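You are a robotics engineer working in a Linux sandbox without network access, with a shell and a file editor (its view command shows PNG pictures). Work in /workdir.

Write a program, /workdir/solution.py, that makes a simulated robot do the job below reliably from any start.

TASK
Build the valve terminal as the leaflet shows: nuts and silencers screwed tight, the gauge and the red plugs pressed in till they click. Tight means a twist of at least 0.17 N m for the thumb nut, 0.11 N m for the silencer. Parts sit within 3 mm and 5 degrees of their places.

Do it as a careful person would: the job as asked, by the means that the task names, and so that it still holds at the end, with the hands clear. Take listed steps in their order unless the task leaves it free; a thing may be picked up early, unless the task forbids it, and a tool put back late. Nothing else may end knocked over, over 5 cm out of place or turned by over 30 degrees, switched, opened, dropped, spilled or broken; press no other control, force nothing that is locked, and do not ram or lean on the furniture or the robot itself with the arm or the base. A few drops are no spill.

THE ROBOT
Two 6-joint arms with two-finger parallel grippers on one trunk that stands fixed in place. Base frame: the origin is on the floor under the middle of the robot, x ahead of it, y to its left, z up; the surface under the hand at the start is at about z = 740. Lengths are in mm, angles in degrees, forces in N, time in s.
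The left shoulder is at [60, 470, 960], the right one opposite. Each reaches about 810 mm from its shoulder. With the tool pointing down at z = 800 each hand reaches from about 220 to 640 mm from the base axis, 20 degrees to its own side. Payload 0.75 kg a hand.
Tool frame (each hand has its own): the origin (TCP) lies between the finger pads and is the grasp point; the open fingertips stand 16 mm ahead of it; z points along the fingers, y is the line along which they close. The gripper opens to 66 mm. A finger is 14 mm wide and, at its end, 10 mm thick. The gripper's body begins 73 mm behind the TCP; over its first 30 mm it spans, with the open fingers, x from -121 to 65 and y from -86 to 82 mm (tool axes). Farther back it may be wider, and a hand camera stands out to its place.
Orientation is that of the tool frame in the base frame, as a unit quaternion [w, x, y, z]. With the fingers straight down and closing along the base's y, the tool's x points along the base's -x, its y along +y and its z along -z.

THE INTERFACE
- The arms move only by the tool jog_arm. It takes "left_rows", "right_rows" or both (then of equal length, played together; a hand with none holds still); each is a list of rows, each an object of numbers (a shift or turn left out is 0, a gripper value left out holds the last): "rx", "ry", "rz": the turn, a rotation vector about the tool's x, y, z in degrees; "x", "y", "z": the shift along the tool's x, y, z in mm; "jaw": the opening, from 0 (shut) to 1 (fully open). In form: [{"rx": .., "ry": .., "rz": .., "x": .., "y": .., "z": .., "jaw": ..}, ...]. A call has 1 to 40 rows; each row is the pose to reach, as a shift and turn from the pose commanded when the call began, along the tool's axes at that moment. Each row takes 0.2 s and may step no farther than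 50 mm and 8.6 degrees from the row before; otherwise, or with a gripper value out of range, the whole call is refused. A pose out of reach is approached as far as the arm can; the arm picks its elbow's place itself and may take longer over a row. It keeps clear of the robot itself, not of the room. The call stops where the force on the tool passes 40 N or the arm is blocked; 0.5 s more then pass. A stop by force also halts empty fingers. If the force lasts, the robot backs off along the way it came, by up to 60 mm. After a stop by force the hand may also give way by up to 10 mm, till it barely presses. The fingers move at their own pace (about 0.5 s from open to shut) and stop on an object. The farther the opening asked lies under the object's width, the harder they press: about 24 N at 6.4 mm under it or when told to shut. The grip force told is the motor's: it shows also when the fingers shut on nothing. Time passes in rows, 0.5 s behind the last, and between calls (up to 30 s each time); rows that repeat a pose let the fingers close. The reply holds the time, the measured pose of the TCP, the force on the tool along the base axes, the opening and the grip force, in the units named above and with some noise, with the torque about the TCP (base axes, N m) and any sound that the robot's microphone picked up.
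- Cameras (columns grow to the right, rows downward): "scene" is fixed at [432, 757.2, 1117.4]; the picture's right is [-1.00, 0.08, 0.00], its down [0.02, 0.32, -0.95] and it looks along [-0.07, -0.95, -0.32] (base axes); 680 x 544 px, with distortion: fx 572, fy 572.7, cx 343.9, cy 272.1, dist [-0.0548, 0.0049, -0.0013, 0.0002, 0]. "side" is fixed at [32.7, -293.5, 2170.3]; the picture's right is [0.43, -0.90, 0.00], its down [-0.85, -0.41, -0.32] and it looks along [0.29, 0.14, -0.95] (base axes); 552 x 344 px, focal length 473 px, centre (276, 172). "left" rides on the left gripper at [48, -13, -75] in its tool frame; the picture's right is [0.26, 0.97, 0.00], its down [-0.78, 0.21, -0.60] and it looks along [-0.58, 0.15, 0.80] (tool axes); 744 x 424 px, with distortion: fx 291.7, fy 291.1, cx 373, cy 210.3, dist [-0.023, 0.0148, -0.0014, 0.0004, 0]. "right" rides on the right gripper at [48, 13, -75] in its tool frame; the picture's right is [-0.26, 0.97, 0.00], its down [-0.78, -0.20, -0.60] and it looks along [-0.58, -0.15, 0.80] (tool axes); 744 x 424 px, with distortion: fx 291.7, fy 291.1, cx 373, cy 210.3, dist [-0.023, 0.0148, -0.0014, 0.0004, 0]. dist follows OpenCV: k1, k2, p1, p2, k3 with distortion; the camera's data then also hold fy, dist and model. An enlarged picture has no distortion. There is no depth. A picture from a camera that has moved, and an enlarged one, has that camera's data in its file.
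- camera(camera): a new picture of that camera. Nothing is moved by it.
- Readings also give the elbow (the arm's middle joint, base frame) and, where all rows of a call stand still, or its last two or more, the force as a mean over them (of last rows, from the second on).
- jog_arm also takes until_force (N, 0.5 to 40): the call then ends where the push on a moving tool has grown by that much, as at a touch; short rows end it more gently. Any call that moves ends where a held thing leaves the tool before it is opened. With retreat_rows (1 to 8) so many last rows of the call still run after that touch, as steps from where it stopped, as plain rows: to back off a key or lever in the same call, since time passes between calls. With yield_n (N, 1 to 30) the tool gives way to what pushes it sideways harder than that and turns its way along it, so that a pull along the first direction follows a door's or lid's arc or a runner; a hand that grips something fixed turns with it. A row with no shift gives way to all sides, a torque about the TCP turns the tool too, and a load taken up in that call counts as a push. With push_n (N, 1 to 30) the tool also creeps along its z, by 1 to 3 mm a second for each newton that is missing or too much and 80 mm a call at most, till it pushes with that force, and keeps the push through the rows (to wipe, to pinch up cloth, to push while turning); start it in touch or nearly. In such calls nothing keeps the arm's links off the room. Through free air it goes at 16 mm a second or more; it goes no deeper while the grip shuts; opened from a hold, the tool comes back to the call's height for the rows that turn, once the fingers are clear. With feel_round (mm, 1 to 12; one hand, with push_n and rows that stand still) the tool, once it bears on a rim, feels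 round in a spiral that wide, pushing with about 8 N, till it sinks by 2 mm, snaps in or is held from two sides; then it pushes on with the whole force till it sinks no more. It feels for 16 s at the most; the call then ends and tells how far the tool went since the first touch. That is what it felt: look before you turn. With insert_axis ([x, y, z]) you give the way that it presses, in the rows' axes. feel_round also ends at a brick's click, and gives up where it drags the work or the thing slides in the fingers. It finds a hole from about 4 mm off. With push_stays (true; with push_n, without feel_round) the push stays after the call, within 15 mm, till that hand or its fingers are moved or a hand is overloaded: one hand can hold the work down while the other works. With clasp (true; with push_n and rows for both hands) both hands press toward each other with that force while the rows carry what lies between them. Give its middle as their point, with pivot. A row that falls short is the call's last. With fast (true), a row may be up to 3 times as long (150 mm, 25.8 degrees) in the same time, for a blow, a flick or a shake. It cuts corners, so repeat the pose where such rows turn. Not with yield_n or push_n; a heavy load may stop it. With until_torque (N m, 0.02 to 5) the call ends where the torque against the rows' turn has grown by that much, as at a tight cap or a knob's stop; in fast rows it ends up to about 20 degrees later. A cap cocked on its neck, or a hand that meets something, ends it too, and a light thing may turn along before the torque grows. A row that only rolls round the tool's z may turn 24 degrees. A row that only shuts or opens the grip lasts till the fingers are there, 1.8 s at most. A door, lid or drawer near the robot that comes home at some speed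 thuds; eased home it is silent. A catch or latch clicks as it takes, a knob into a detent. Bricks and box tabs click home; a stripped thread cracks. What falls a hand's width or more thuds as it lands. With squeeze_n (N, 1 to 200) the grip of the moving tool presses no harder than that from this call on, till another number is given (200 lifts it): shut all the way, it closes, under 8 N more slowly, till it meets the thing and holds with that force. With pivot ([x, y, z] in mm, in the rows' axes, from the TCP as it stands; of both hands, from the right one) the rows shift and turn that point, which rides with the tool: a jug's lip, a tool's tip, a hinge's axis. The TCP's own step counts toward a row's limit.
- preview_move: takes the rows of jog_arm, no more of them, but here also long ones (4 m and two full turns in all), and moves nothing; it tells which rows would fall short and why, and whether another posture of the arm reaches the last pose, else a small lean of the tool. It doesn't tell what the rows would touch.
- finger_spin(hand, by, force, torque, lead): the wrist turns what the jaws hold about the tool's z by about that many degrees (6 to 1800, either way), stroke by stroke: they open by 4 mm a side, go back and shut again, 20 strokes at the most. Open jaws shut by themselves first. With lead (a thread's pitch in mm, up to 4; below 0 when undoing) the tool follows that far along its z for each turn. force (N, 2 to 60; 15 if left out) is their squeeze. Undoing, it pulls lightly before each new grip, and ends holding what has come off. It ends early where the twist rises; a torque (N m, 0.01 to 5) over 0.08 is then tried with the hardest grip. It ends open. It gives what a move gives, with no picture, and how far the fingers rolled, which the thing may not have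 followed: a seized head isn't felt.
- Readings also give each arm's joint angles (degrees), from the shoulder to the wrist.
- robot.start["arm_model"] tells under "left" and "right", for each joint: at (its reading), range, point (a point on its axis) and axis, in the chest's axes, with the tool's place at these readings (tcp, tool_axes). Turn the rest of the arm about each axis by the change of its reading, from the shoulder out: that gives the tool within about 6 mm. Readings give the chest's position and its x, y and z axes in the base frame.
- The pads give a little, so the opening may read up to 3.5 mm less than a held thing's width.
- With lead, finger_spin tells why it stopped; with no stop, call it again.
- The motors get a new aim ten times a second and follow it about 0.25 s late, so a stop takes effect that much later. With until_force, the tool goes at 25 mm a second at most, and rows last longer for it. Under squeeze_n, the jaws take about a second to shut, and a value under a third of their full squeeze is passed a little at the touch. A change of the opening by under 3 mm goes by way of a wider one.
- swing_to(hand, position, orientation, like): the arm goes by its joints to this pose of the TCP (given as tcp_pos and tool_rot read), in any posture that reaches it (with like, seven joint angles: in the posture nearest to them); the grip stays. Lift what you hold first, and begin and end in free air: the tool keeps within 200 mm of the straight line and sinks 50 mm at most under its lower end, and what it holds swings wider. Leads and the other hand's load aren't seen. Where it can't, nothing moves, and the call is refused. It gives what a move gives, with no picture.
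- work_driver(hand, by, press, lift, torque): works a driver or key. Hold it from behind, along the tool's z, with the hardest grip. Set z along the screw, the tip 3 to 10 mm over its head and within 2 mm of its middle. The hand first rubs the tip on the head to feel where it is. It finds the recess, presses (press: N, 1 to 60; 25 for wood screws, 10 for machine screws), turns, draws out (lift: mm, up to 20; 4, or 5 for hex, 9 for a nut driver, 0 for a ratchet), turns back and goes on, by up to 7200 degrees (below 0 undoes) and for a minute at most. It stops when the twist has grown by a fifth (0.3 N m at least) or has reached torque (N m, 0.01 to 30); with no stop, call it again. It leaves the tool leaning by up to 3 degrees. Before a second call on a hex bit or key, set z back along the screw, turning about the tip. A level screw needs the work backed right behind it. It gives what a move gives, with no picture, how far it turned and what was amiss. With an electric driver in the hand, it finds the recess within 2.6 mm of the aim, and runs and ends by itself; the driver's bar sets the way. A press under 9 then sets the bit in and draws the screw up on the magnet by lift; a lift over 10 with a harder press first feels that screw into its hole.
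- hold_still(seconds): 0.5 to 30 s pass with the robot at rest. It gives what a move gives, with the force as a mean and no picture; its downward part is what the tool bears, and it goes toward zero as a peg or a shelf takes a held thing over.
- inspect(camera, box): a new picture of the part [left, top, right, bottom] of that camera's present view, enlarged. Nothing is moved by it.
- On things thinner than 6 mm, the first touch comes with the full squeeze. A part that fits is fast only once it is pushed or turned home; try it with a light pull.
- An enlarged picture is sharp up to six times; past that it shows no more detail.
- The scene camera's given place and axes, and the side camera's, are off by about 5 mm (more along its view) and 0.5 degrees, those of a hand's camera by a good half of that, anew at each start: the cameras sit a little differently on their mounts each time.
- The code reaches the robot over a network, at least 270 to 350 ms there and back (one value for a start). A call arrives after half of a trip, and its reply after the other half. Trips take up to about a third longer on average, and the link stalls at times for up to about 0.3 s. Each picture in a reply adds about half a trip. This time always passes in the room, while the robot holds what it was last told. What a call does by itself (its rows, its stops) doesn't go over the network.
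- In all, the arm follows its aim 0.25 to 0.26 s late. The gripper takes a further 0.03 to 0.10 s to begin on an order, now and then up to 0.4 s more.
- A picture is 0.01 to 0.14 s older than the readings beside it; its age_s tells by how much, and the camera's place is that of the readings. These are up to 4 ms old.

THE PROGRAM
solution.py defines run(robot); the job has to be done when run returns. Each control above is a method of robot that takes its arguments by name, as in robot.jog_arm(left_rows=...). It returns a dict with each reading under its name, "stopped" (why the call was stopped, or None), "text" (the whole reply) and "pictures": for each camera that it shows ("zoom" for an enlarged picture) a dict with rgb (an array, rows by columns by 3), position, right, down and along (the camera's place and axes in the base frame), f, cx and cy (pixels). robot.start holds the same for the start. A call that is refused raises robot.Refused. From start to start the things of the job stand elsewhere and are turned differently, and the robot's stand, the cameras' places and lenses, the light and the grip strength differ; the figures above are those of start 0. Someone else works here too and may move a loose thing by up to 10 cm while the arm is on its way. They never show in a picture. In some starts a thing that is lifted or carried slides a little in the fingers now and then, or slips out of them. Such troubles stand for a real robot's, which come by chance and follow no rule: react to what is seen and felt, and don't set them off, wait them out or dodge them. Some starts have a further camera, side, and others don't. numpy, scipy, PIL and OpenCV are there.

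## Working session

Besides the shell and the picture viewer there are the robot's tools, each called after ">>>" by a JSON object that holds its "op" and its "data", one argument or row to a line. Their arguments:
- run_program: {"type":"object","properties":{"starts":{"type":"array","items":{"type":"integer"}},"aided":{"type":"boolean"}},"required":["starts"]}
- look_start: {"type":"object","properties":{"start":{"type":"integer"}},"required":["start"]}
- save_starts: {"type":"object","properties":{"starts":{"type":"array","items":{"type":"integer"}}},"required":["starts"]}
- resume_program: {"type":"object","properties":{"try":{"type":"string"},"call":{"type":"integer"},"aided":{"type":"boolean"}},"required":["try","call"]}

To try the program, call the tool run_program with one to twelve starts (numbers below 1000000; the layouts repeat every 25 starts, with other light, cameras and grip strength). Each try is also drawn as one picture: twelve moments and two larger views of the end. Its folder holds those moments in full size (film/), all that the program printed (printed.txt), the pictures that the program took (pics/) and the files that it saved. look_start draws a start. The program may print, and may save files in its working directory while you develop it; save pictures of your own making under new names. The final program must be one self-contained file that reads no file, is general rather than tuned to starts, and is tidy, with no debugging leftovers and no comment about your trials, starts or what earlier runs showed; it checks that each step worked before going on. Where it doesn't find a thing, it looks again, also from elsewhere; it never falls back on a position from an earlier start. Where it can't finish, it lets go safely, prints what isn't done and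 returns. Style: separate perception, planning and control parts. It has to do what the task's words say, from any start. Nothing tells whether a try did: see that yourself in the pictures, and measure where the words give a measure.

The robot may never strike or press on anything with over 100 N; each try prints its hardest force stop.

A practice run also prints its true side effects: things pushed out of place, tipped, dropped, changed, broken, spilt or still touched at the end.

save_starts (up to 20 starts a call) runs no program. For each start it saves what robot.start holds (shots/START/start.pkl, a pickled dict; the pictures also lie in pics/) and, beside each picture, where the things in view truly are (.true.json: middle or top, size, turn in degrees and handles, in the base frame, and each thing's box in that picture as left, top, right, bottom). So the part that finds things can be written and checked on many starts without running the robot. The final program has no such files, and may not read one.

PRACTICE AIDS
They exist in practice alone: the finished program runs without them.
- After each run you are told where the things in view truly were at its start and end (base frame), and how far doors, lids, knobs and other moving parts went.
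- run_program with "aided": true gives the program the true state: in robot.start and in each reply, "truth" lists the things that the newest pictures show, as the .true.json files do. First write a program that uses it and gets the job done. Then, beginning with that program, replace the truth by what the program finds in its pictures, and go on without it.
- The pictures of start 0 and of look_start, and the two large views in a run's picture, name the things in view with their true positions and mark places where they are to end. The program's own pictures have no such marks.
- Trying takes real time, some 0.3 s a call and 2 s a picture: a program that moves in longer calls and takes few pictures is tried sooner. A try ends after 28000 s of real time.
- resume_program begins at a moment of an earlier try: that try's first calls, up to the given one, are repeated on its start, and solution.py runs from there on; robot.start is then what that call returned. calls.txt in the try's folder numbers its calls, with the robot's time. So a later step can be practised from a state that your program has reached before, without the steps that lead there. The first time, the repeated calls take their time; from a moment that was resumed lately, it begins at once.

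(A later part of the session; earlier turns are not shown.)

```bash
cd /workdir && cat src/30_fit.py src/35_detect.py
```

```text
# ======================================================================================
# Perception: pictures, and fitting a shape's edges to them
# ======================================================================================

COLOUR_AXES = np.array([[1 / 3, 1 / 3, 1 / 3], [0.8, -0.8, 0], [-0.4, -0.4, 0.8]], np.float32)


class Picture:
    """A picture without distortion. `frame` is the camera's pose: x right, y down, z along."""

    def __init__(self, data):
        self.f, self.centre = float(data["f"]), np.array([data["cx"], data["cy"]], float)
        rgb = np.ascontiguousarray(data["rgb"][..., :3])
        if data.get("dist") is not None:
            lens = np.array([[self.f, 0, data["cx"] - 0.5], [0, data["fy"], data["cy"] - 0.5], [0, 0, 1]])
            plain = np.array([[self.f, 0, data["cx"] - 0.5], [0, self.f, data["cy"] - 0.5], [0, 0, 1]])
            maps = cv2.initUndistortRectifyMap(lens, np.array(data["dist"]), None, plain, rgb.shape[1::-1], cv2.CV_32F)
            rgb = cv2.remap(rgb, *maps, cv2.INTER_CUBIC, borderMode=cv2.BORDER_REPLICATE)
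        self.centre -= 0.5
        self.rgb = rgb
        self.size = np.array(rgb.shape[1::-1])
        axes = np.column_stack([data["right"], data["down"], data["along"]])
        self.frame = pose(data["position"], Rotation.from_matrix(axes).as_matrix())
        self._blurred = {}

    def mat_colour(self):
        """The colour in which the mat shows, or None when little of it does."""
        colours = self.rgb[::4, ::4].reshape(-1, 3).astype(float)
        red, green, blue = colours.T
        mat = colours[(green > 1.1 * red) & (green < 1.65 * red) & (green > 0.97 * blue) & (green > 60)]
        return np.median(mat, axis=0) if len(mat) > 0.04 * len(colours) else None

    def balance(self, mat_colour):
        """Takes out the camera's brightness and colour cast."""
        rgb = self.rgb * (np.array(MAT) / mat_colour)
        glare = self.rgb.max(2) > 250
        rgb[glare] = rgb[glare].max(1, keepdims=True)
        self.rgb = np.clip(rgb.round(), 0, 255).astype(np.uint8)

    def project(self, points):
        """Pixels of points given in the camera's frame."""
        return points[..., :2] / np.maximum(points[..., 2:], 1e-3) * self.f + self.centre

    def rays(self, pixels):
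        flat = (pixels - self.centre) / self.f
        return np.concatenate([flat, np.ones_like(flat[..., :1])], -1)

    def shows(self, pixels, margin=0.0):
        return np.all((pixels >= margin) & (pixels <= self.size - 1 - margin), axis=-1)

    def colours_at(self, pixels, blur):
        """Brightness and two colour differences at a two-dimensional array of pixels."""
        if blur not in self._blurred:
            self._blurred[blur] = cv2.GaussianBlur(self.rgb.astype(np.float32) @ COLOUR_AXES.T, (0, 0), blur)
        pixels = pixels.astype(np.float32)
        return cv2.remap(self._blurred[blur], pixels, None, cv2.INTER_LINEAR, borderMode=cv2.BORDER_REPLICATE)


@dataclass
class Hits:
    depth: np.ndarray
    body: np.ndarray
    solid: np.ndarray
    normal: np.ndarray
    colour: np.ndarray


def cast_rays(bodies, rays):
    """What rays from the camera meet first; the bodies' frames are given in the camera's frame."""
    count = len(rays)
    hits = Hits(np.full(count, np.inf), np.full(count, -1), np.full(count, -1), np.zeros((count, 3)),
                np.zeros((count, 3)))
    for index, body in enumerate(bodies):
        rotation = body.frame[:3, :3]
        depth, solid, normal = body.shape.cast(-body.frame[:3, 3] @ rotation, rays @ rotation)
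        nearer = depth < hits.depth
        hits.depth[nearer], hits.body[nearer], hits.solid[nearer] = depth[nearer], index, solid[nearer]
        hits.normal[nearer] = normal[nearer] @ rotation.T
        hits.colour[nearer] = body.shape.colours[solid[nearer]]
    return hits


def expected_colours(hits, up):
    """The colours that hits should show, and by how much the light may change their brightness."""
    level = np.clip(hits.normal @ up, 0, 1)
    colours = hits.colour @ COLOUR_AXES.T * (0.62 + 0.38 * level)[:, None]
    return colours, colours[:, 0] * (0.3 - 0.18 * level) + 4


@dataclass
class EdgeSamples:
    """Points on a shape's visible edges, with the change of colour that is expected across each."""
    edge: np.ndarray
    share: np.ndarray
    points: np.ndarray
    pixels: np.ndarray
    normals: np.ndarray
    contrast: np.ndarray

    def pick(self, chosen):
        return EdgeSamples(*(values[chosen] for values in vars(self).values()))


def sample_edges(picture, body, others, up, step, guard):
    """Samples the body's edges, leaving out what is hidden or lies within `guard` pixels of a nearer thing."""
    shape = body.shape
    edges = shape.facing_edges(inverse(body.frame)[:3, 3])
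    ends = apply(body.frame, shape.edge_ends[edges])
    lengths = np.linalg.norm(ends[:, 1] - ends[:, 0], axis=1) * picture.f / np.maximum(ends[..., 2].mean(1), 40)
    along = np.r_[0, np.cumsum(lengths)]
    marks = np.arange(step / 2, along[-1], step)
    which = np.searchsorted(along, marks) - 1
    share = (marks - along[which]) / lengths[which]
    direction = ends[which, 1] - ends[which, 0]
    seen = ends[which, 0] + share[:, None] * direction
    pixels = picture.project(seen)
    tangent = picture.project(seen + 0.1 * unit(direction)) - pixels
    normals = unit(tangent[:, ::-1] * [1, -1])
    samples = EdgeSamples(edges[which], share, apply(inverse(body.frame), seen), pixels, normals, seen)
    samples = samples.pick((seen[:, 2] > 15) & picture.shows(pixels, 4))
    if len(samples.edge) > 1500:
        samples = samples.pick(np.linspace(0, len(samples.edge) - 1, 1500).astype(int))
    count, depth = len(samples.edge), samples.contrast[:, 2]
    offsets = np.array([-1.0, 1.0, 0.0, -guard, guard])[:, None, None]
    hits = cast_rays([body] + others, picture.rays((samples.pixels + offsets * samples.normals).reshape(-1, 2)))
    colours, doubt = expected_colours(hits, up)
    colours, doubt = colours.reshape(5, count, 3), doubt.reshape(5, count)
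    owner, solid, near = hits.body.reshape(5, count), hits.solid.reshape(5, count), hits.depth.reshape(5, count)
    normal = hits.normal.reshape(5, count, 3)
    visible = (near[2] > depth - 0.4) & ((owner[:2] == 0) & (solid[:2] == shape.edge_owner[samples.edge])).any(0)
    visible &= ~((owner[3:] > 0) & (near[3:] < depth - 2 - 3 * guard * depth / picture.f)).any(0)
    contrast = colours[1] - colours[0]
    visible &= (np.abs(contrast).sum(1) > 6) | (np.sum(normal[0] * normal[1], 1) < 0.5)
    contrast[:, 0] = np.sign(contrast[:, 0]) * np.maximum(np.abs(contrast[:, 0]) - 0.8 * (doubt[0] + doubt[1]), 0)
    contrast[(owner[:2] < 0).any(0)] = 0
    samples.contrast = contrast
    return samples.pick(visible)


def edge_response(picture, samples, pixels, pitch):
    """How strongly the picture shows each sample's edge at pixels (samples x places x 2), from 0 to 1."""
    across = samples.normals[:, None] * pitch
    change = picture.colours_at(pixels + across, 0.8 * pitch) - picture.colours_at(pixels - across, 0.8 * pitch)
    known = np.linalg.norm(samples.contrast, axis=1) > 10
    signed = np.einsum("npk,nk->np", change, unit(samples.contrast))
    strength = np.where(known[:, None], np.maximum(signed, 0), 0.6 * np.linalg.norm(change, axis=2))
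    return strength / (strength + 12)


def find_edges(picture, samples, pitch, reach):
    """The three best edges across each sample: their offsets in pixels and their strengths."""
    offsets = np.arange(-reach - 1, reach + 2) * pitch
    response = edge_response(picture, samples, samples.pixels[:, None] + offsets[:, None] * samples.normals[:, None],
                             pitch)
    before, here, after = response[:, :-2], response[:, 1:-1], response[:, 2:]
    peaks = np.where((here > before) & (here >= after) & (here > 0.17), here, 0)
    places = offsets[1:-1] + pitch * 0.5 * (before - after) / np.minimum(before - 2 * here + after, -1e-6)
    best = np.argsort(-peaks, axis=1)[:, :3]
    strengths = np.take_along_axis(peaks, best, 1)
    return np.where(strengths > 0, np.take_along_axis(places, best, 1), 1e3), strengths


def best_shift(picture, samples, pitch, reach):
    """The shift of all samples within the picture at which they meet the most edges."""
    samples = samples.pick(np.linspace(0, len(samples.edge) - 1, min(len(samples.edge), 250)).astype(int))
    line = np.arange(-int(reach / pitch), int(reach / pitch) + 1) * pitch
    shifts = np.stack(np.meshgrid(line, line), -1).reshape(-1, 2)
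    scores = edge_response(picture, samples, samples.pixels[:, None] + shifts, pitch).mean(0)
    return shifts[np.argmax(scores * (1 - 0.15 * np.sum(shifts ** 2, 1) / reach ** 2))]


def pixel_jacobian(picture, frame, points, normals):
    """How far points move along their normals in the picture for a twist in the body's frame."""
    seen = apply(frame, points)
    pull = np.c_[normals, -np.sum(normals * seen[:, :2], 1) / seen[:, 2]] * (picture.f / seen[:, 2:])
    pull = pull @ frame[:3, :3]
    return np.c_[pull, np.radians(np.cross(points, pull))]


@dataclass
class Fit:
    """A shape's pose in the camera's frame; `information` is what the pictures alone tell of its twist."""
    frame: np.ndarray
    information: np.ndarray
    support: float
    samples: int


def fit_shape(pictures, shape, guess, prior, others, up, slack):
    """Fits the shape to pictures taken from one place.

    `guess` is its pose in the camera's frame, `prior` the covariance of a twist about that pose, `others`
    are the bodies round it, and `slack` (mm) is how far to the side it is looked for."""
    frame, weight_of_prior = guess, np.linalg.inv(prior)
    distance = max(apply(guess, shape.middle)[2], 60)
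    sharpest = max(picture.f for picture in pictures)
    coarse = np.clip(slack * sharpest / distance / 6, 1, max(1, min(shape.radius, 25) * sharpest / distance / 12))
    pitches = [2 ** level for level in range(int(round(np.log2(coarse))), -1, -1)]
    samples = sample_edges(pictures[0], Body(shape, frame), others, up, 3, 2)
    if len(samples.edge) > 10 and slack * pictures[0].f / distance > 4:
        pitch = max(1, int(pitches[0] * pictures[0].f / sharpest))
        shift = best_shift(pictures[0], samples, pitch, min(slack * pictures[0].f / distance, 25 * pitch))
        frame = moved(frame, np.r_[shift, 0] * np.median(apply(frame, samples.points)[:, 2]) / pictures[0].f)
    information, support, count = np.zeros((6, 6)), 0.0, 0
    for pitch, reach in [(pitches[0], 6)] + [(pitch, 4) for pitch in pitches] + [(1, 3)]:
        found = []
        for picture in pictures:
            own = max(1, int(round(pitch * picture.f / sharpest)))
            samples = sample_edges(picture, Body(shape, frame), others, up, 3, 2 + own * reach / 2)
            if len(samples.edge):
                found.append((picture, samples, own, *find_edges(picture, samples, own, reach)))
        if not found:
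            return Fit(guess, np.zeros((6, 6)), 0.0, 0)
        for tolerance in reach * np.array([0.6, 0.45, 0.35, 0.3]):
            information, pull, agreeing, count = np.zeros((6, 6)), np.zeros(6), 0.0, 0
            for picture, samples, own, offsets, strengths in found:
                now = np.sum((picture.project(apply(frame, samples.points)) - samples.pixels) * samples.normals, 1)
                misses = offsets - now[:, None]
                scale = np.maximum(tolerance * own, 0.12 * picture.f / distance)
                weights = strengths / (1 + (misses / scale) ** 2) ** 2
                chosen = weights.argmax(1)[:, None]
                miss, weight = np.take_along_axis(misses, chosen, 1)[:, 0], np.take_along_axis(weights, chosen, 1)[:, 0]
                noise = 0.5 * own + 0.1 * picture.f / distance
                weight = weight * min(1.0, 60 / len(miss)) / noise ** 2
                jacobian = pixel_jacobian(picture, frame, samples.points, samples.normals)
                information += jacobian.T @ (jacobian * weight[:, None])
                pull += jacobian.T @ (miss * weight)
                clear = np.linalg.norm(samples.contrast, axis=1) > 10
                agreeing += np.sum(clear & (np.abs(miss) < 1.2 + 0.35 * picture.f / distance))
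                count += int(clear.sum())
            away = pose_twist(inverse(guess) @ frame)
            frame = frame @ twist_pose(np.linalg.solve(information + weight_of_prior, pull - weight_of_prior @ away))
            support = agreeing / max(count, 1)
    return Fit(frame, information, float(support), count)


def dial_turn(picture, frame):
    """How far a fitted gauge must be turned about its axis to match the green arc on its dial."""
    ring = circle(ARC_RADIUS, DIAL_HEIGHT, corners=180)
    green = -picture.colours_at(picture.project(apply(frame, ring))[None], 1)[0, :, 1]
    return heading(np.clip((green - np.median(green)) / np.ptp(green) - 0.25, 0, 0.25) @ ring) - ARC_ANGLE


# ======================================================================================
# Perception: finding loose things in wide pictures
# ======================================================================================

PALETTE = np.array([MAT, ALUMINIUM, GREY, DARK, BLACK, WHITE, BLUE, GREEN, ORANGE, RED, BRASS, OLIVE, BRONZE], float)
SHADES = np.array([(0.62, 1.45), (0.25, 1.3), (0.28, 1.3), (0.25, 1.7), (0.2, 2.0), (0.4, 1.2)] + 7 * [(0.33, 1.3)])
WORST_MISFIT = 90
UNKNOWN = -1


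def palette_indices(colours):
    return np.linalg.norm(np.asarray(colours, float)[..., None, :] - PALETTE, axis=-1).argmin(-1)


def colour_misfits(rgb):
    """How badly each colour of the palette explains each pixel, in any shade that the light may give it."""
    rgb = cv2.GaussianBlur(rgb.astype(np.float32), (0, 0), 0.6)
    power = np.sum(rgb ** 2, 2)
    misfits = []
    for colour, shades in zip(PALETTE.astype(np.float32), SHADES.astype(np.float32)):
        along, strength = rgb @ colour, colour @ colour
        shade = np.clip(along / strength, *shades)
        doubt = 3 + 0.017 * np.sqrt(power) + 0.17 * shade * max(0, np.linalg.norm(colour - colour.mean()) - 20)
        misfits.append(np.clip(10 * (power - 2 * shade * along + shade ** 2 * strength) / doubt ** 2, 0, WORST_MISFIT))
    return np.array(misfits).astype(np.uint8)


class View:
    """A wide picture, with what each pixel should show of the things that are known so far."""

    def __init__(self, picture, camera):
        self.picture, self.camera, self.eye = picture, camera, camera[:3, 3]
        self.misfits = colour_misfits(picture.rgb)
        self.depth = np.full(picture.rgb.shape[:2], np.inf, np.float32)
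        self.expected = np.full(picture.rgb.shape[:2], UNKNOWN, np.int8)
        self._background = None

    def add(self, body, colours_known=True):
        seen = Body(body.shape, inverse(self.camera) @ body.frame)
        corners, size = apply(seen.frame, body.shape.corners), self.picture.size
        outline = self.picture.project(corners) if corners[:, 2].min() > 1 else np.array([0 * size, size])
        (left, top), (right, bottom) = (np.clip([outline.min(0), outline.max(0) + 2], 0, size) // 2).astype(int)
        if right <= left or bottom <= top or corners[:, 2].max() < 1:
            return
        hits = cast_rays([seen], self.picture.rays(2 * grid(range(top, bottom), range(left, right))[:, ::-1] + 0.5))
        colours = palette_indices(body.shape.colours)[hits.solid] if colours_known else np.full(len(hits.solid), UNKNOWN)
        depth, colours = (values.reshape(bottom - top, -1).repeat(2, 0).repeat(2, 1) for values in (hits.depth, colours))
        window = np.s_[2 * top:2 * bottom, 2 * left:2 * right]
        nearer = depth < self.depth[window]
        self.depth[window][nearer], self.expected[window][nearer] = depth[nearer], colours[nearer]
        self._background = None

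    @property
    def background(self):
        """How badly the known things explain each pixel; below zero where nothing can be told."""
        if self._background is None:
            self._background = np.full(self.expected.shape, WORST_MISFIT, np.int16)
            for index in np.unique(self.expected):
                reach = 11 if index == UNKNOWN else 5
                near = cv2.dilate((self.expected == index).astype(np.uint8), np.ones((reach, reach), np.uint8)) > 0
                self._background[near] = np.minimum(self._background[near],
                                                    -1 if index == UNKNOWN else self.misfits[index][near])
            self._background[[0, -1]] = self._background[:, [0, -1]] = -1
        return self._background

    def _look_up(self, points, shifts):
        """The pixel of each point at each shift, as a flat index, and whether it shows."""
        rotation, picture = self.camera[:3, :3], self.picture
        x, y, z = (((points - self.eye) @ rotation).T[:, None].astype(np.float32)
                   + (shifts @ rotation).T[..., None].astype(np.float32))
        scale = np.float32(picture.f) / np.maximum(z, 1)
        u, v = (np.clip(values * scale + np.float32(centre + 0.5), 0, size - 1).astype(np.int32)
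                for values, centre, size in zip((x, y), picture.centre, picture.size))
        pixel = v * picture.size[0] + u
        return pixel, (z < self.depth.take(pixel) + 6) & (self.background.take(pixel) >= 0)

    def shows(self, points):
        return self._look_up(points, np.zeros((1, 3)))[1][0]

    def evidence(self, points, colours, shifts):
        """For each shift: how much better points of these colours would explain the picture, and how many show."""
        pixel, shown = self._look_up(points, shifts)
        gain = self.background.take(pixel) - self.misfits.take(pixel + colours * self.depth.size)
        return np.sum(gain * shown, -1) / WORST_MISFIT, shown.sum(-1)

    def blobs(self, shape):
        """Directions from the eye toward the patches in this shape's colour that nothing known explains."""
        mask = self.misfits[palette_indices(shape.colours[0])] < 0.35 * WORST_MISFIT
        mask &= self.background > 0.6 * WORST_MISFIT
        _, _, stats, middles = cv2.connectedComponentsWithStats(mask.astype(np.uint8))
        u, v = middles[1:].round().astype(int).T
        area = stats[1:, 4] * (np.minimum(self.depth[v, u], 600) / self.picture.f) ** 2
        chosen = (area > 45) & (area < 2500 + 8 * shape.radius ** 2) & (stats[1:, 4] > 14)
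        return self.picture.rays(middles[1:][chosen]) @ self.camera[:3, :3].T


@functools.cache
def surface_points(shape, direction, step):
    """Points of the shape that show along a direction, `step` mm apart across it, and their colours."""
    along = unit(np.array(direction))
    across = turn_between(Z, along)[:, :2].T
    reach = 1.1 * np.abs((shape.corners - shape.middle) @ across.T).max(0)
    rays = 400 * along + grid(span(reach[0], step), span(reach[1], step)) @ across
    eye = shape.middle - 400 * along
    depth, solid, _ = shape.cast(eye, rays)
    hit = solid >= 0
    return eye + rays[hit] * depth[hit, None], palette_indices(shape.colours)[solid[hit]]


@dataclass
class Match:
    """A pose of a thing; `score` is the area (mm²) of the pictures that it explains, `quality` the share."""
    frame: np.ndarray
    score: float
    quality: float


def best_match(views, shape, frames, shifts, step):
    """The best of these poses of the shape, each tried at all of the level shifts."""
    best = Match(frames[0], -np.inf, 0.0)
    for frame in frames:
        gain, shown, whole = np.zeros(len(shifts)), np.zeros(len(shifts)), 0
        for view in views:
            direction = np.round(5 * unit(shape.middle - (view.eye - frame[:3, 3]) @ frame[:3, :3]))
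            points, colours = surface_points(shape, tuple(direction), step)
            more = view.evidence(apply(frame, points), colours, shifts)
            gain, shown, whole = gain + more[0], shown + more[1], max(whole, len(points))
        index = gain.argmax()
        if gain[index] * step ** 2 > best.score:
            best = Match(moved(frame, shifts[index]), gain[index] * step ** 2, gain[index] / max(shown[index], whole))
    return best


def refined(views, shape, match, yaws, reach, step):
    """The best pose near a match."""
    middle = apply(match.frame, shape.middle)
    frames = [pose(middle) @ yawed(yaw) @ moved(match.frame, -middle) for yaw in yaws]
    return best_match(views, shape, frames, grid(span(reach, reach / 3), span(reach, reach / 3), [0]), step)


def clearest(views, point, count):
    """The views that show the most round this point, from the nearest."""
    around = point + grid(span(16, 8), span(16, 8), [0])
    merits = np.array([view.shows(around).mean() ** 2 / np.linalg.norm(point - view.eye) for view in views])
    return [views[index] for index in np.argsort(-merits)[:count] if merits[index] > 0]


def match_at_blob(views, kind, eye, ray, level):
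    """The pose at rest on that level in which a part of this kind best explains a patch of its colour."""
    shape, matches = kind.shape, []
    views = clearest(views, eye + ray * (level + 15 - eye[2]) / ray[2], 3)
    turn_step, step = (6, 3.0) if kind is BAR else (20, max(1.8, shape.radius / 11))
    for rest in kind.rests():
        upright = kind.is_round and abs(rest[2, 2]) > 0.9
        frames = [yawed(yaw) @ rest for yaw in ([0] if upright else range(0, 180 if kind is BAR else 360, turn_step))]
        keys = [apply(frame, shape.centres[0]) for frame in frames]
        frames = [moved(frame, eye + ray * (level + key[2] - eye[2]) / ray[2] - key) for frame, key in zip(frames, keys)]
        match = best_match(views, shape, frames, grid(span(8, 4), span(8, 4), [0]), step)
        for scale in (1.0, 0.5):
            if kind is BAR:
                match = best_match(views, shape, [match.frame], np.outer(span(90, 5), match.frame[:3, 1]), step)
            match = refined(views, shape, match, [0] if upright else scale * span(turn_step / 2, turn_step / 4),
                            5 * scale, step)
        matches.append(match)
        if match.quality > (0.72 if kind.is_round else 0.5):
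            break
    return max(matches, key=lambda match: match.score * (1.2 if match is matches[0] else 1))


def find_parts(views, kind, count, levels_under):
    """Poses of at most `count` parts of this kind, which then count as known in the views.

    `levels_under(eye, ray)` gives the heights of the faces on which a thing seen that way may rest."""
    blobs = [(view.eye, ray) for view in views for ray in view.blobs(kind.shape) if ray[2] < -0.1]
    blobs.sort(key=lambda blob: unit(blob[1])[2])
    matches, tried = [], []
    for eye, ray in blobs:
        if sum(match.quality > 0.55 for match in matches) >= 2 * count:
            break
        if any(np.linalg.norm(np.cross(unit(ray), point - eye)) < reach for point, reach in tried):
            continue
        for level in levels_under(eye, ray):
            match = match_at_blob(views, kind, eye, ray, level)
            tried.append((eye + ray * (level + 15 - eye[2]) / ray[2], 8))
            if match.quality > 0.3:
                matches.append(match)
            if match.quality > 0.5:
                tried.append((apply(match.frame, kind.shape.centres[0]), kind.shape.radii[0] * 0.8))
    found = []
    while matches and len(found) < count:
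        match = matches.pop(int(np.argmax([match.score * match.quality for match in matches])))
        middle = apply(match.frame, kind.shape.middle)
        again = best_match(clearest(views, middle, 5), kind.shape, [match.frame], np.zeros((1, 3)), 2.0)
        note('match', kind.name, middle, match.frame[2, :3], heading(match.frame[:, 0]), match.score, match.quality, again.quality)
        if again.quality > 0.3:
            found.append(match.frame)
            for view in views:
                view.add(Body(kind.shape, match.frame))
    return found


def find_leaflet(views, station):
    """The leaflet's pose; it stands somewhere behind the manifold and faces the robot."""
    behind = station @ pose((370, -60, -MANIFOLD_HEIGHT))
    match = best_match(views, LEAFLET, [behind @ yawed(yaw) for yaw in span(36, 9)],
                       grid(span(140, 20), span(300, 30), [0]), 25)
    for scale in (1.0, 0.5, 0.2):
        match = refined(views, LEAFLET, match, scale * span(6, 2), 24 * scale, 12)
    note('leaflet', match.frame[:3, 3], heading(match.frame[:, 0]), match.quality)
    return match.frame if match.quality > 0.15 else None
```

```bash
cd /workdir && cat src/42_calibration.py src/44_world.py src/46_eye.py
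```

```text
# ======================================================================================
# Perception: where the hands and their cameras truly are
# ======================================================================================

def read_pose(reply, hand):
    w, x, y, z = reply[hand + "_tool_rot"]
    return pose(reply[hand + "_tcp_pos"], Rotation.from_quat([x, y, z, w]).as_matrix())


class Calibration:
    """Each joint's offset, each camera's shift on its mount and the manifold's pose, from sightings of the manifold."""

    ARM_DOUBT = (1.5, 1.5, 2.0, 4.0, 4.0, 4.0, 2.5, 2.5, 2.5, 0.3, 0.3, 0.3)
    MANIFOLD_DOUBT = (200.0, 200.0, 1.0, 0.005, 0.005, 20.0)
    AHEAD = pose((400, -60, TABLE_TOP + MANIFOLD_HEIGHT))
    MISFIT = spread(0.3, 0.3, 0.3, 0.12, 0.12, 0.1)

    def __init__(self, start):
        self.linkages = {hand: Linkage(hand, start) for hand in HANDS}
        self.nominal_mounts = {hand: inverse(read_pose(start, hand)) @ Picture(start["pictures"][hand]).frame
                               for hand in HANDS}
        self.prior = spread(*(2 * self.ARM_DOUBT + self.MANIFOLD_DOUBT))
        self.covariance = self.prior
        self.values = np.zeros(30)
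        self.sightings = []

    def offsets(self, hand):
        return self.values[12 * HANDS.index(hand):][:6]

    def mount(self, hand):
        return self.nominal_mounts[hand] @ twist_pose(self.values[12 * HANDS.index(hand) + 6:][:6])

    def tool(self, hand, joints):
        return self.linkages[hand].forward(joints + self.offsets(hand))

    def joints_for(self, hand, tools):
        return self.linkages[hand].backward(tools) - self.offsets(hand)

    def camera(self, hand, joints):
        return self.tool(hand, joints) @ self.mount(hand)

    def joints_of_picture(self, hand, picture, near):
        return self.linkages[hand].backward(picture.frame @ inverse(self.nominal_mounts[hand]), near)

    def knows(self, hand):
        return sum(sighting[0] == hand for sighting in self.sightings)

    @property
    def station(self):
        return self.AHEAD @ twist_pose(self.values[24:])

    def _predict(self, hand, joints):
        """The manifold's pose in the camera's frame, and how each value moves it in its own frame."""
        seen = inverse(self.camera(hand, joints)) @ self.station
        jacobian = np.zeros((6, 30))
        first = 12 * HANDS.index(hand)
        twists = self.linkages[hand].twists(joints + self.offsets(hand))
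        jacobian[:, first:first + 6] = -adjoint(inverse(self.station)) @ twists
        jacobian[:, first + 6:first + 12] = -adjoint(inverse(seen))
        jacobian[:, 24:] = np.eye(6)
        return seen, jacobian

    def expect(self, hand, joints):
        """The manifold's pose in the camera's frame, with its covariance."""
        seen, jacobian = self._predict(hand, joints)
        return seen, jacobian @ self.covariance @ jacobian.T + 4 * self.MISFIT

    def learn(self, hand, joints, fit):
        weight = np.linalg.inv(np.linalg.inv(fit.information + 1e-6 * np.eye(6)) + self.MISFIT)
        self.sightings.append((hand, joints, fit.frame, weight))
        for _ in range(6):
            information = np.linalg.inv(self.prior)
            pull = -information @ self.values
            for hand, joints, frame, weight in self.sightings:
                seen, jacobian = self._predict(hand, joints)
                miss = pose_twist(inverse(seen) @ frame)
                if len(self.sightings) > 8:
                    weight = weight / (1 + miss @ weight @ miss / 30)
                information += jacobian.T @ weight @ jacobian
                pull += jacobian.T @ weight @ miss
            self.covariance = np.linalg.inv(information)
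            step = self.covariance @ pull
            self.values = self.values + step
            if np.abs(step).max() < 0.2:
                break


def onto_level(picture, camera, pixels, height):
    """Where the rays through the pixels meet the level plane at that height."""
    rays = picture.rays(np.asarray(pixels, float)) @ camera[:3, :3].T
    return camera[:3, 3] + rays * ((height - camera[2, 3]) / np.minimum(rays[..., 2:], -1e-3))


def find_port_grid(picture, camera):
    """The manifold's pose in the camera's frame, from the two rows of blue ports; None when they don't show."""
    red, green, blue = np.moveaxis(picture.rgb.astype(np.float32) + 8, 2, 0)
    mask = (blue > 1.4 * red) & (blue > 1.12 * green) & (blue > 60)
    stats = cv2.connectedComponentsWithStats(mask.astype(np.uint8))[2][1:]
    whole = picture.shows(stats[:, :2], 1) & picture.shows(stats[:, :2] + stats[:, 2:4], 1)
    stats = stats[whole & (stats[:, 4] > 15) & (stats[:, 4] < 2500)]
    pixels = stats[:, :2] + (stats[:, 2:4] - 1) / 2
    top = TABLE_TOP + MANIFOLD_HEIGHT
    spots = onto_level(picture, camera, pixels, top + PORT_TOP) @ [1, 1j, 0]
    ports = grid(PORTS, VALVE_PLACES, [PORT_TOP - 0.5])
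    gaskets = grid((-12, 4, 20), VALVE_PLACES, [0])[None] + 6 * Y
    pattern = (ports - ports[0]) @ [1, 1j, 0]
    lens = np.array([[picture.f, 0, picture.centre[0]], [0, picture.f, picture.centre[1]], [0, 0, 1]])
    best, darkest = None, 0.9
    for first, last in itertools.permutations(spots, 2):
        scale = (last - first) / pattern[4]
        misses = np.abs((first + scale * pattern)[:, None] - spots)
        met = misses.min(1) < 6
        if not 0.7 < abs(scale) < 1.4 or met.sum() < 9:
            continue
        guess = inverse(camera) @ pose((first.real, first.imag, top)) @ yawed(np.angle(scale, True)) @ pose(-ports[0])
        vector, shift = cv2.solvePnPRefineLM(ports[met], pixels[misses.argmin(1)[met]], lens, None,
                                             cv2.Rodrigues(guess[:3, :3])[0], guess[:3, 3:].copy())
        frame = pose(shift[:, 0], cv2.Rodrigues(vector)[0])
        brightness = np.mean(picture.colours_at(picture.project(apply(frame, gaskets)), 1)[..., 0])
        beside = np.mean(picture.colours_at(picture.project(apply(frame, gaskets + 8 * Y)), 0.5)[..., 0])
        if brightness / beside < darkest:
            best, darkest = frame, brightness / beside
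    return best


# ======================================================================================
# Perception: what is known of the table
# ======================================================================================

@dataclass(eq=False)
class Part:
    kind: Kind
    frame: np.ndarray


class World:
    """The station, the leaflet, the loose parts and the steps whose parts are in their seats."""

    def __init__(self, calibration):
        self.calibration = calibration
        self.leaflet = None
        self.loose = []
        self.seated = []

    @property
    def station(self):
        return self.calibration.station

    def fixtures(self, without=None):
        return ([Body(shape, self.station) for shape in (MANIFOLD, BENCH) if shape is not without]
                + [Body(step.kind.shape, self.station @ step.seat) for step in self.seated if step is not without])

    def bodies(self, without=None):
        """All that is known, save one shape, seated step or loose part."""
        return (self.fixtures(without) + ([] if self.leaflet is None else [Body(LEAFLET, self.leaflet)])
                + [Body(part.kind.shape, part.frame) for part in self.loose if part is not without])

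    def wanted(self, kind):
        """How many parts of this kind should still lie about."""
        return sum(step.kind is kind and step not in self.seated for step in STEPS)

    def neighbour(self, part):
        """The loose part that lies closest to this one's middle."""
        middle = apply(part.frame, part.kind.shape.middle)
        return min((other for other in self.loose if other is not part), default=part,
                   key=lambda other: np.linalg.norm(apply(other.frame, other.kind.shape.corners) - middle, axis=1).min())

    def levels_under(self, eye, ray):
        """The heights of the level faces on which a thing may rest that is seen along the ray."""
        levels = []
        for solid in MANIFOLD.solids[:2] + BENCH.solids[::-1]:
            level = apply(self.station, solid.top[0])[2]
            point = apply(inverse(self.station), eye + ray * (level + 12 - eye[2]) / ray[2])[:2]
            inside = min(np.min(point - solid.top[0, :2]), np.min(solid.top[2, :2] - point))
            levels += [level] * bool(inside > -3)
            if inside > 15:
                break
        return levels

    def take_stock(self, views):
        """Finds the leaflet and all loose parts anew."""
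        found = find_leaflet(views, self.station)
        self.leaflet = self.leaflet if found is None else found
        if self.leaflet is not None:
            for view in views:
                view.add(Body(LEAFLET, self.leaflet), colours_known=False)
        self.loose = [Part(kind, frame) for kind in KINDS if self.wanted(kind)
                      for frame in find_parts(views, kind, self.wanted(kind), self.levels_under)]


class Eye:
    """What the camera on one hand tells of the station, of a loose part and of the part in the hand."""

    def __init__(self, robot, arm, world):
        self.robot, self.arm, self.world = robot, arm, world
        self.hand, self.calibration = arm.hand, world.calibration
        self.mat_colour = np.array(MAT)
        self.pictures, self.joints = [], None

    @property
    def camera(self):
        return self.calibration.camera(self.hand, self.joints)

    def _fingers(self):
        return Body(Shape(finger_solids(self.arm.opening)), self.camera @ inverse(self.calibration.mount(self.hand)))

    def shoot(self, focus=None, margin=14.0):
        """Takes a picture, and an enlarged one of the body in focus."""
        wide = Picture(self.robot.camera(camera=self.hand)["pictures"][self.hand])
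        self.joints = self.calibration.joints_of_picture(self.hand, wide, self.arm.joints)
        if wide.mat_colour() is not None:
            self.mat_colour = wide.mat_colour()
        self.pictures = [wide]
        if focus is not None:
            shape = focus.shape
            around = shape.middle + (shape.corners - shape.middle) * (1 + margin / shape.radius)
            pixels = wide.project(apply(inverse(self.camera) @ focus.frame, around))
            size = wide.size * np.clip(np.max(np.ptp(pixels, axis=0) / wide.size), 1 / 6, 1)
            corner = np.clip((pixels.min(0) + pixels.max(0) - size) / 2, 0, wide.size - size)
            if size[0] < 0.85 * wide.size[0]:
                box = np.r_[corner, corner + size].round().astype(int).tolist()
                self.pictures.append(Picture(self.robot.inspect(camera=self.hand, box=box)["pictures"]["zoom"]))
        for picture in self.pictures:
            picture.balance(self.mat_colour)

    def view(self):
        """A new wide picture in which to look for loose parts."""
        self.shoot()
        view = View(self.pictures[0], self.camera)
        view.add(self._fingers(), colours_known=False)
        for body in self.world.fixtures():
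            view.add(body)
        return view

    def _fit(self, shape, guess, prior, others, slack, pictures=None):
        """Fits a shape to the last pictures; `guess` and `others` are given in the base frame, the fit in the camera's."""
        back = inverse(self.camera)
        others = [Body(body.shape, back @ body.frame) for body in others + [self._fingers()]]
        fit = fit_shape(pictures or self.pictures, shape, back @ guess, prior, others, back[:3, 2], slack)
        note_fit(self, shape, back @ guess, fit, others)
        return fit

    def _fit_part(self, kind, guess, doubts, axes, others, slack):
        """The pose of a part near a guess, or None. Each doubt is tried in turn, along these axes, till one fits well."""
        into_part, best = np.kron(np.eye(2), guess[:3, :3].T @ axes), None
        for doubt in doubts:
            prior = into_part @ spread(*doubt) @ into_part.T
            fit = self._fit(kind.shape, guess, prior, others, max(slack, 2 * doubt[0]), self.pictures[::-1])
            if best is None or fit.support > best.support + 0.04:
                best = fit
            if best.support > 0.68:
                break
        if best.support < 0.45 or best.samples < 40:
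            return None
        if kind is GAUGE and best.frame[:3, 2] @ unit(best.frame[:3, 3]) < -0.3:
            best.frame = best.frame @ yawed(dial_turn(self.pictures[-1], best.frame))
        return self.camera @ best.frame

    def station(self, held=()):
        """The station's pose as the last pictures show it, or None. Each sighting improves the calibration."""
        if self.calibration.knows(self.hand):
            seen, prior = self.calibration.expect(self.hand, self.joints)
        else:
            seen, prior = find_port_grid(self.pictures[0], self.camera), spread(4, 4, 8, 5, 8, 2)
            if seen is None:
                return None
        for slack in (2 * np.sqrt(prior[0, 0] + prior[1, 1]), 3):
            shift = self.camera @ seen @ inverse(self.world.station)
            others = [Body(body.shape, shift @ body.frame) for body in self.world.fixtures(without=MANIFOLD)]
            fit = self._fit(MANIFOLD, self.camera @ seen, prior, others + list(held), slack)
            seen = fit.frame
            if slack < 4 and fit.support > 0.72:
                self.calibration.learn(self.hand, self.joints, fit)
                return self.camera @ fit.frame
        return None

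    def loose_part(self, part):
        """Where a loose part lies, from near by; None when it is not there."""
        self.shoot(Body(part.kind.shape, part.frame))
        return self._fit_part(part.kind, part.frame, [(5, 5, 1.5, 0.4, 0.4, 5), (7, 7, 4, 5, 5, 10)], np.eye(3),
                              self.world.bodies(without=part), 10)

    def held_part(self, part, grasp, over_station=False):
        """The tool's pose in the frame of the part that it holds, and the station's pose; either may be None."""
        tool = self.arm.tool
        body = Body(part.kind.shape, tool @ inverse(grasp.tool))
        self.shoot(body, margin=18)
        station = self.station([body]) if over_station else None
        tool = self.calibration.tool(self.hand, self.joints)
        doubts = [(1.5, 0.7, 0.7 if part.kind.is_round else 1.5, 0.7, 2, 2), (5, 1.5, 5, 2, 10, 6)]
        frame = self._fit_part(part.kind, tool @ inverse(grasp.tool), doubts, tool[:3, :3],
                               self.world.bodies(without=part), 3)
        return None if frame is None else inverse(frame) @ tool, station

    def seated_part(self, step, without):
        """Where the step's part is near its seat, and where that seat is; the first is None when it is not there."""
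        body = Body(step.kind.shape, self.world.station @ step.seat)
        self.shoot(body)
        station = self.station([body])
        seat = (self.world.station if station is None else station) @ step.seat
        doubts = [(0.7, 0.7, 2, 1.5, 1.5, 1.5), (4, 4, 6, 8, 8, 8)]
        return self._fit_part(step.kind, seat, doubts, np.eye(3), self.world.bodies(without=without), 3), seat
```

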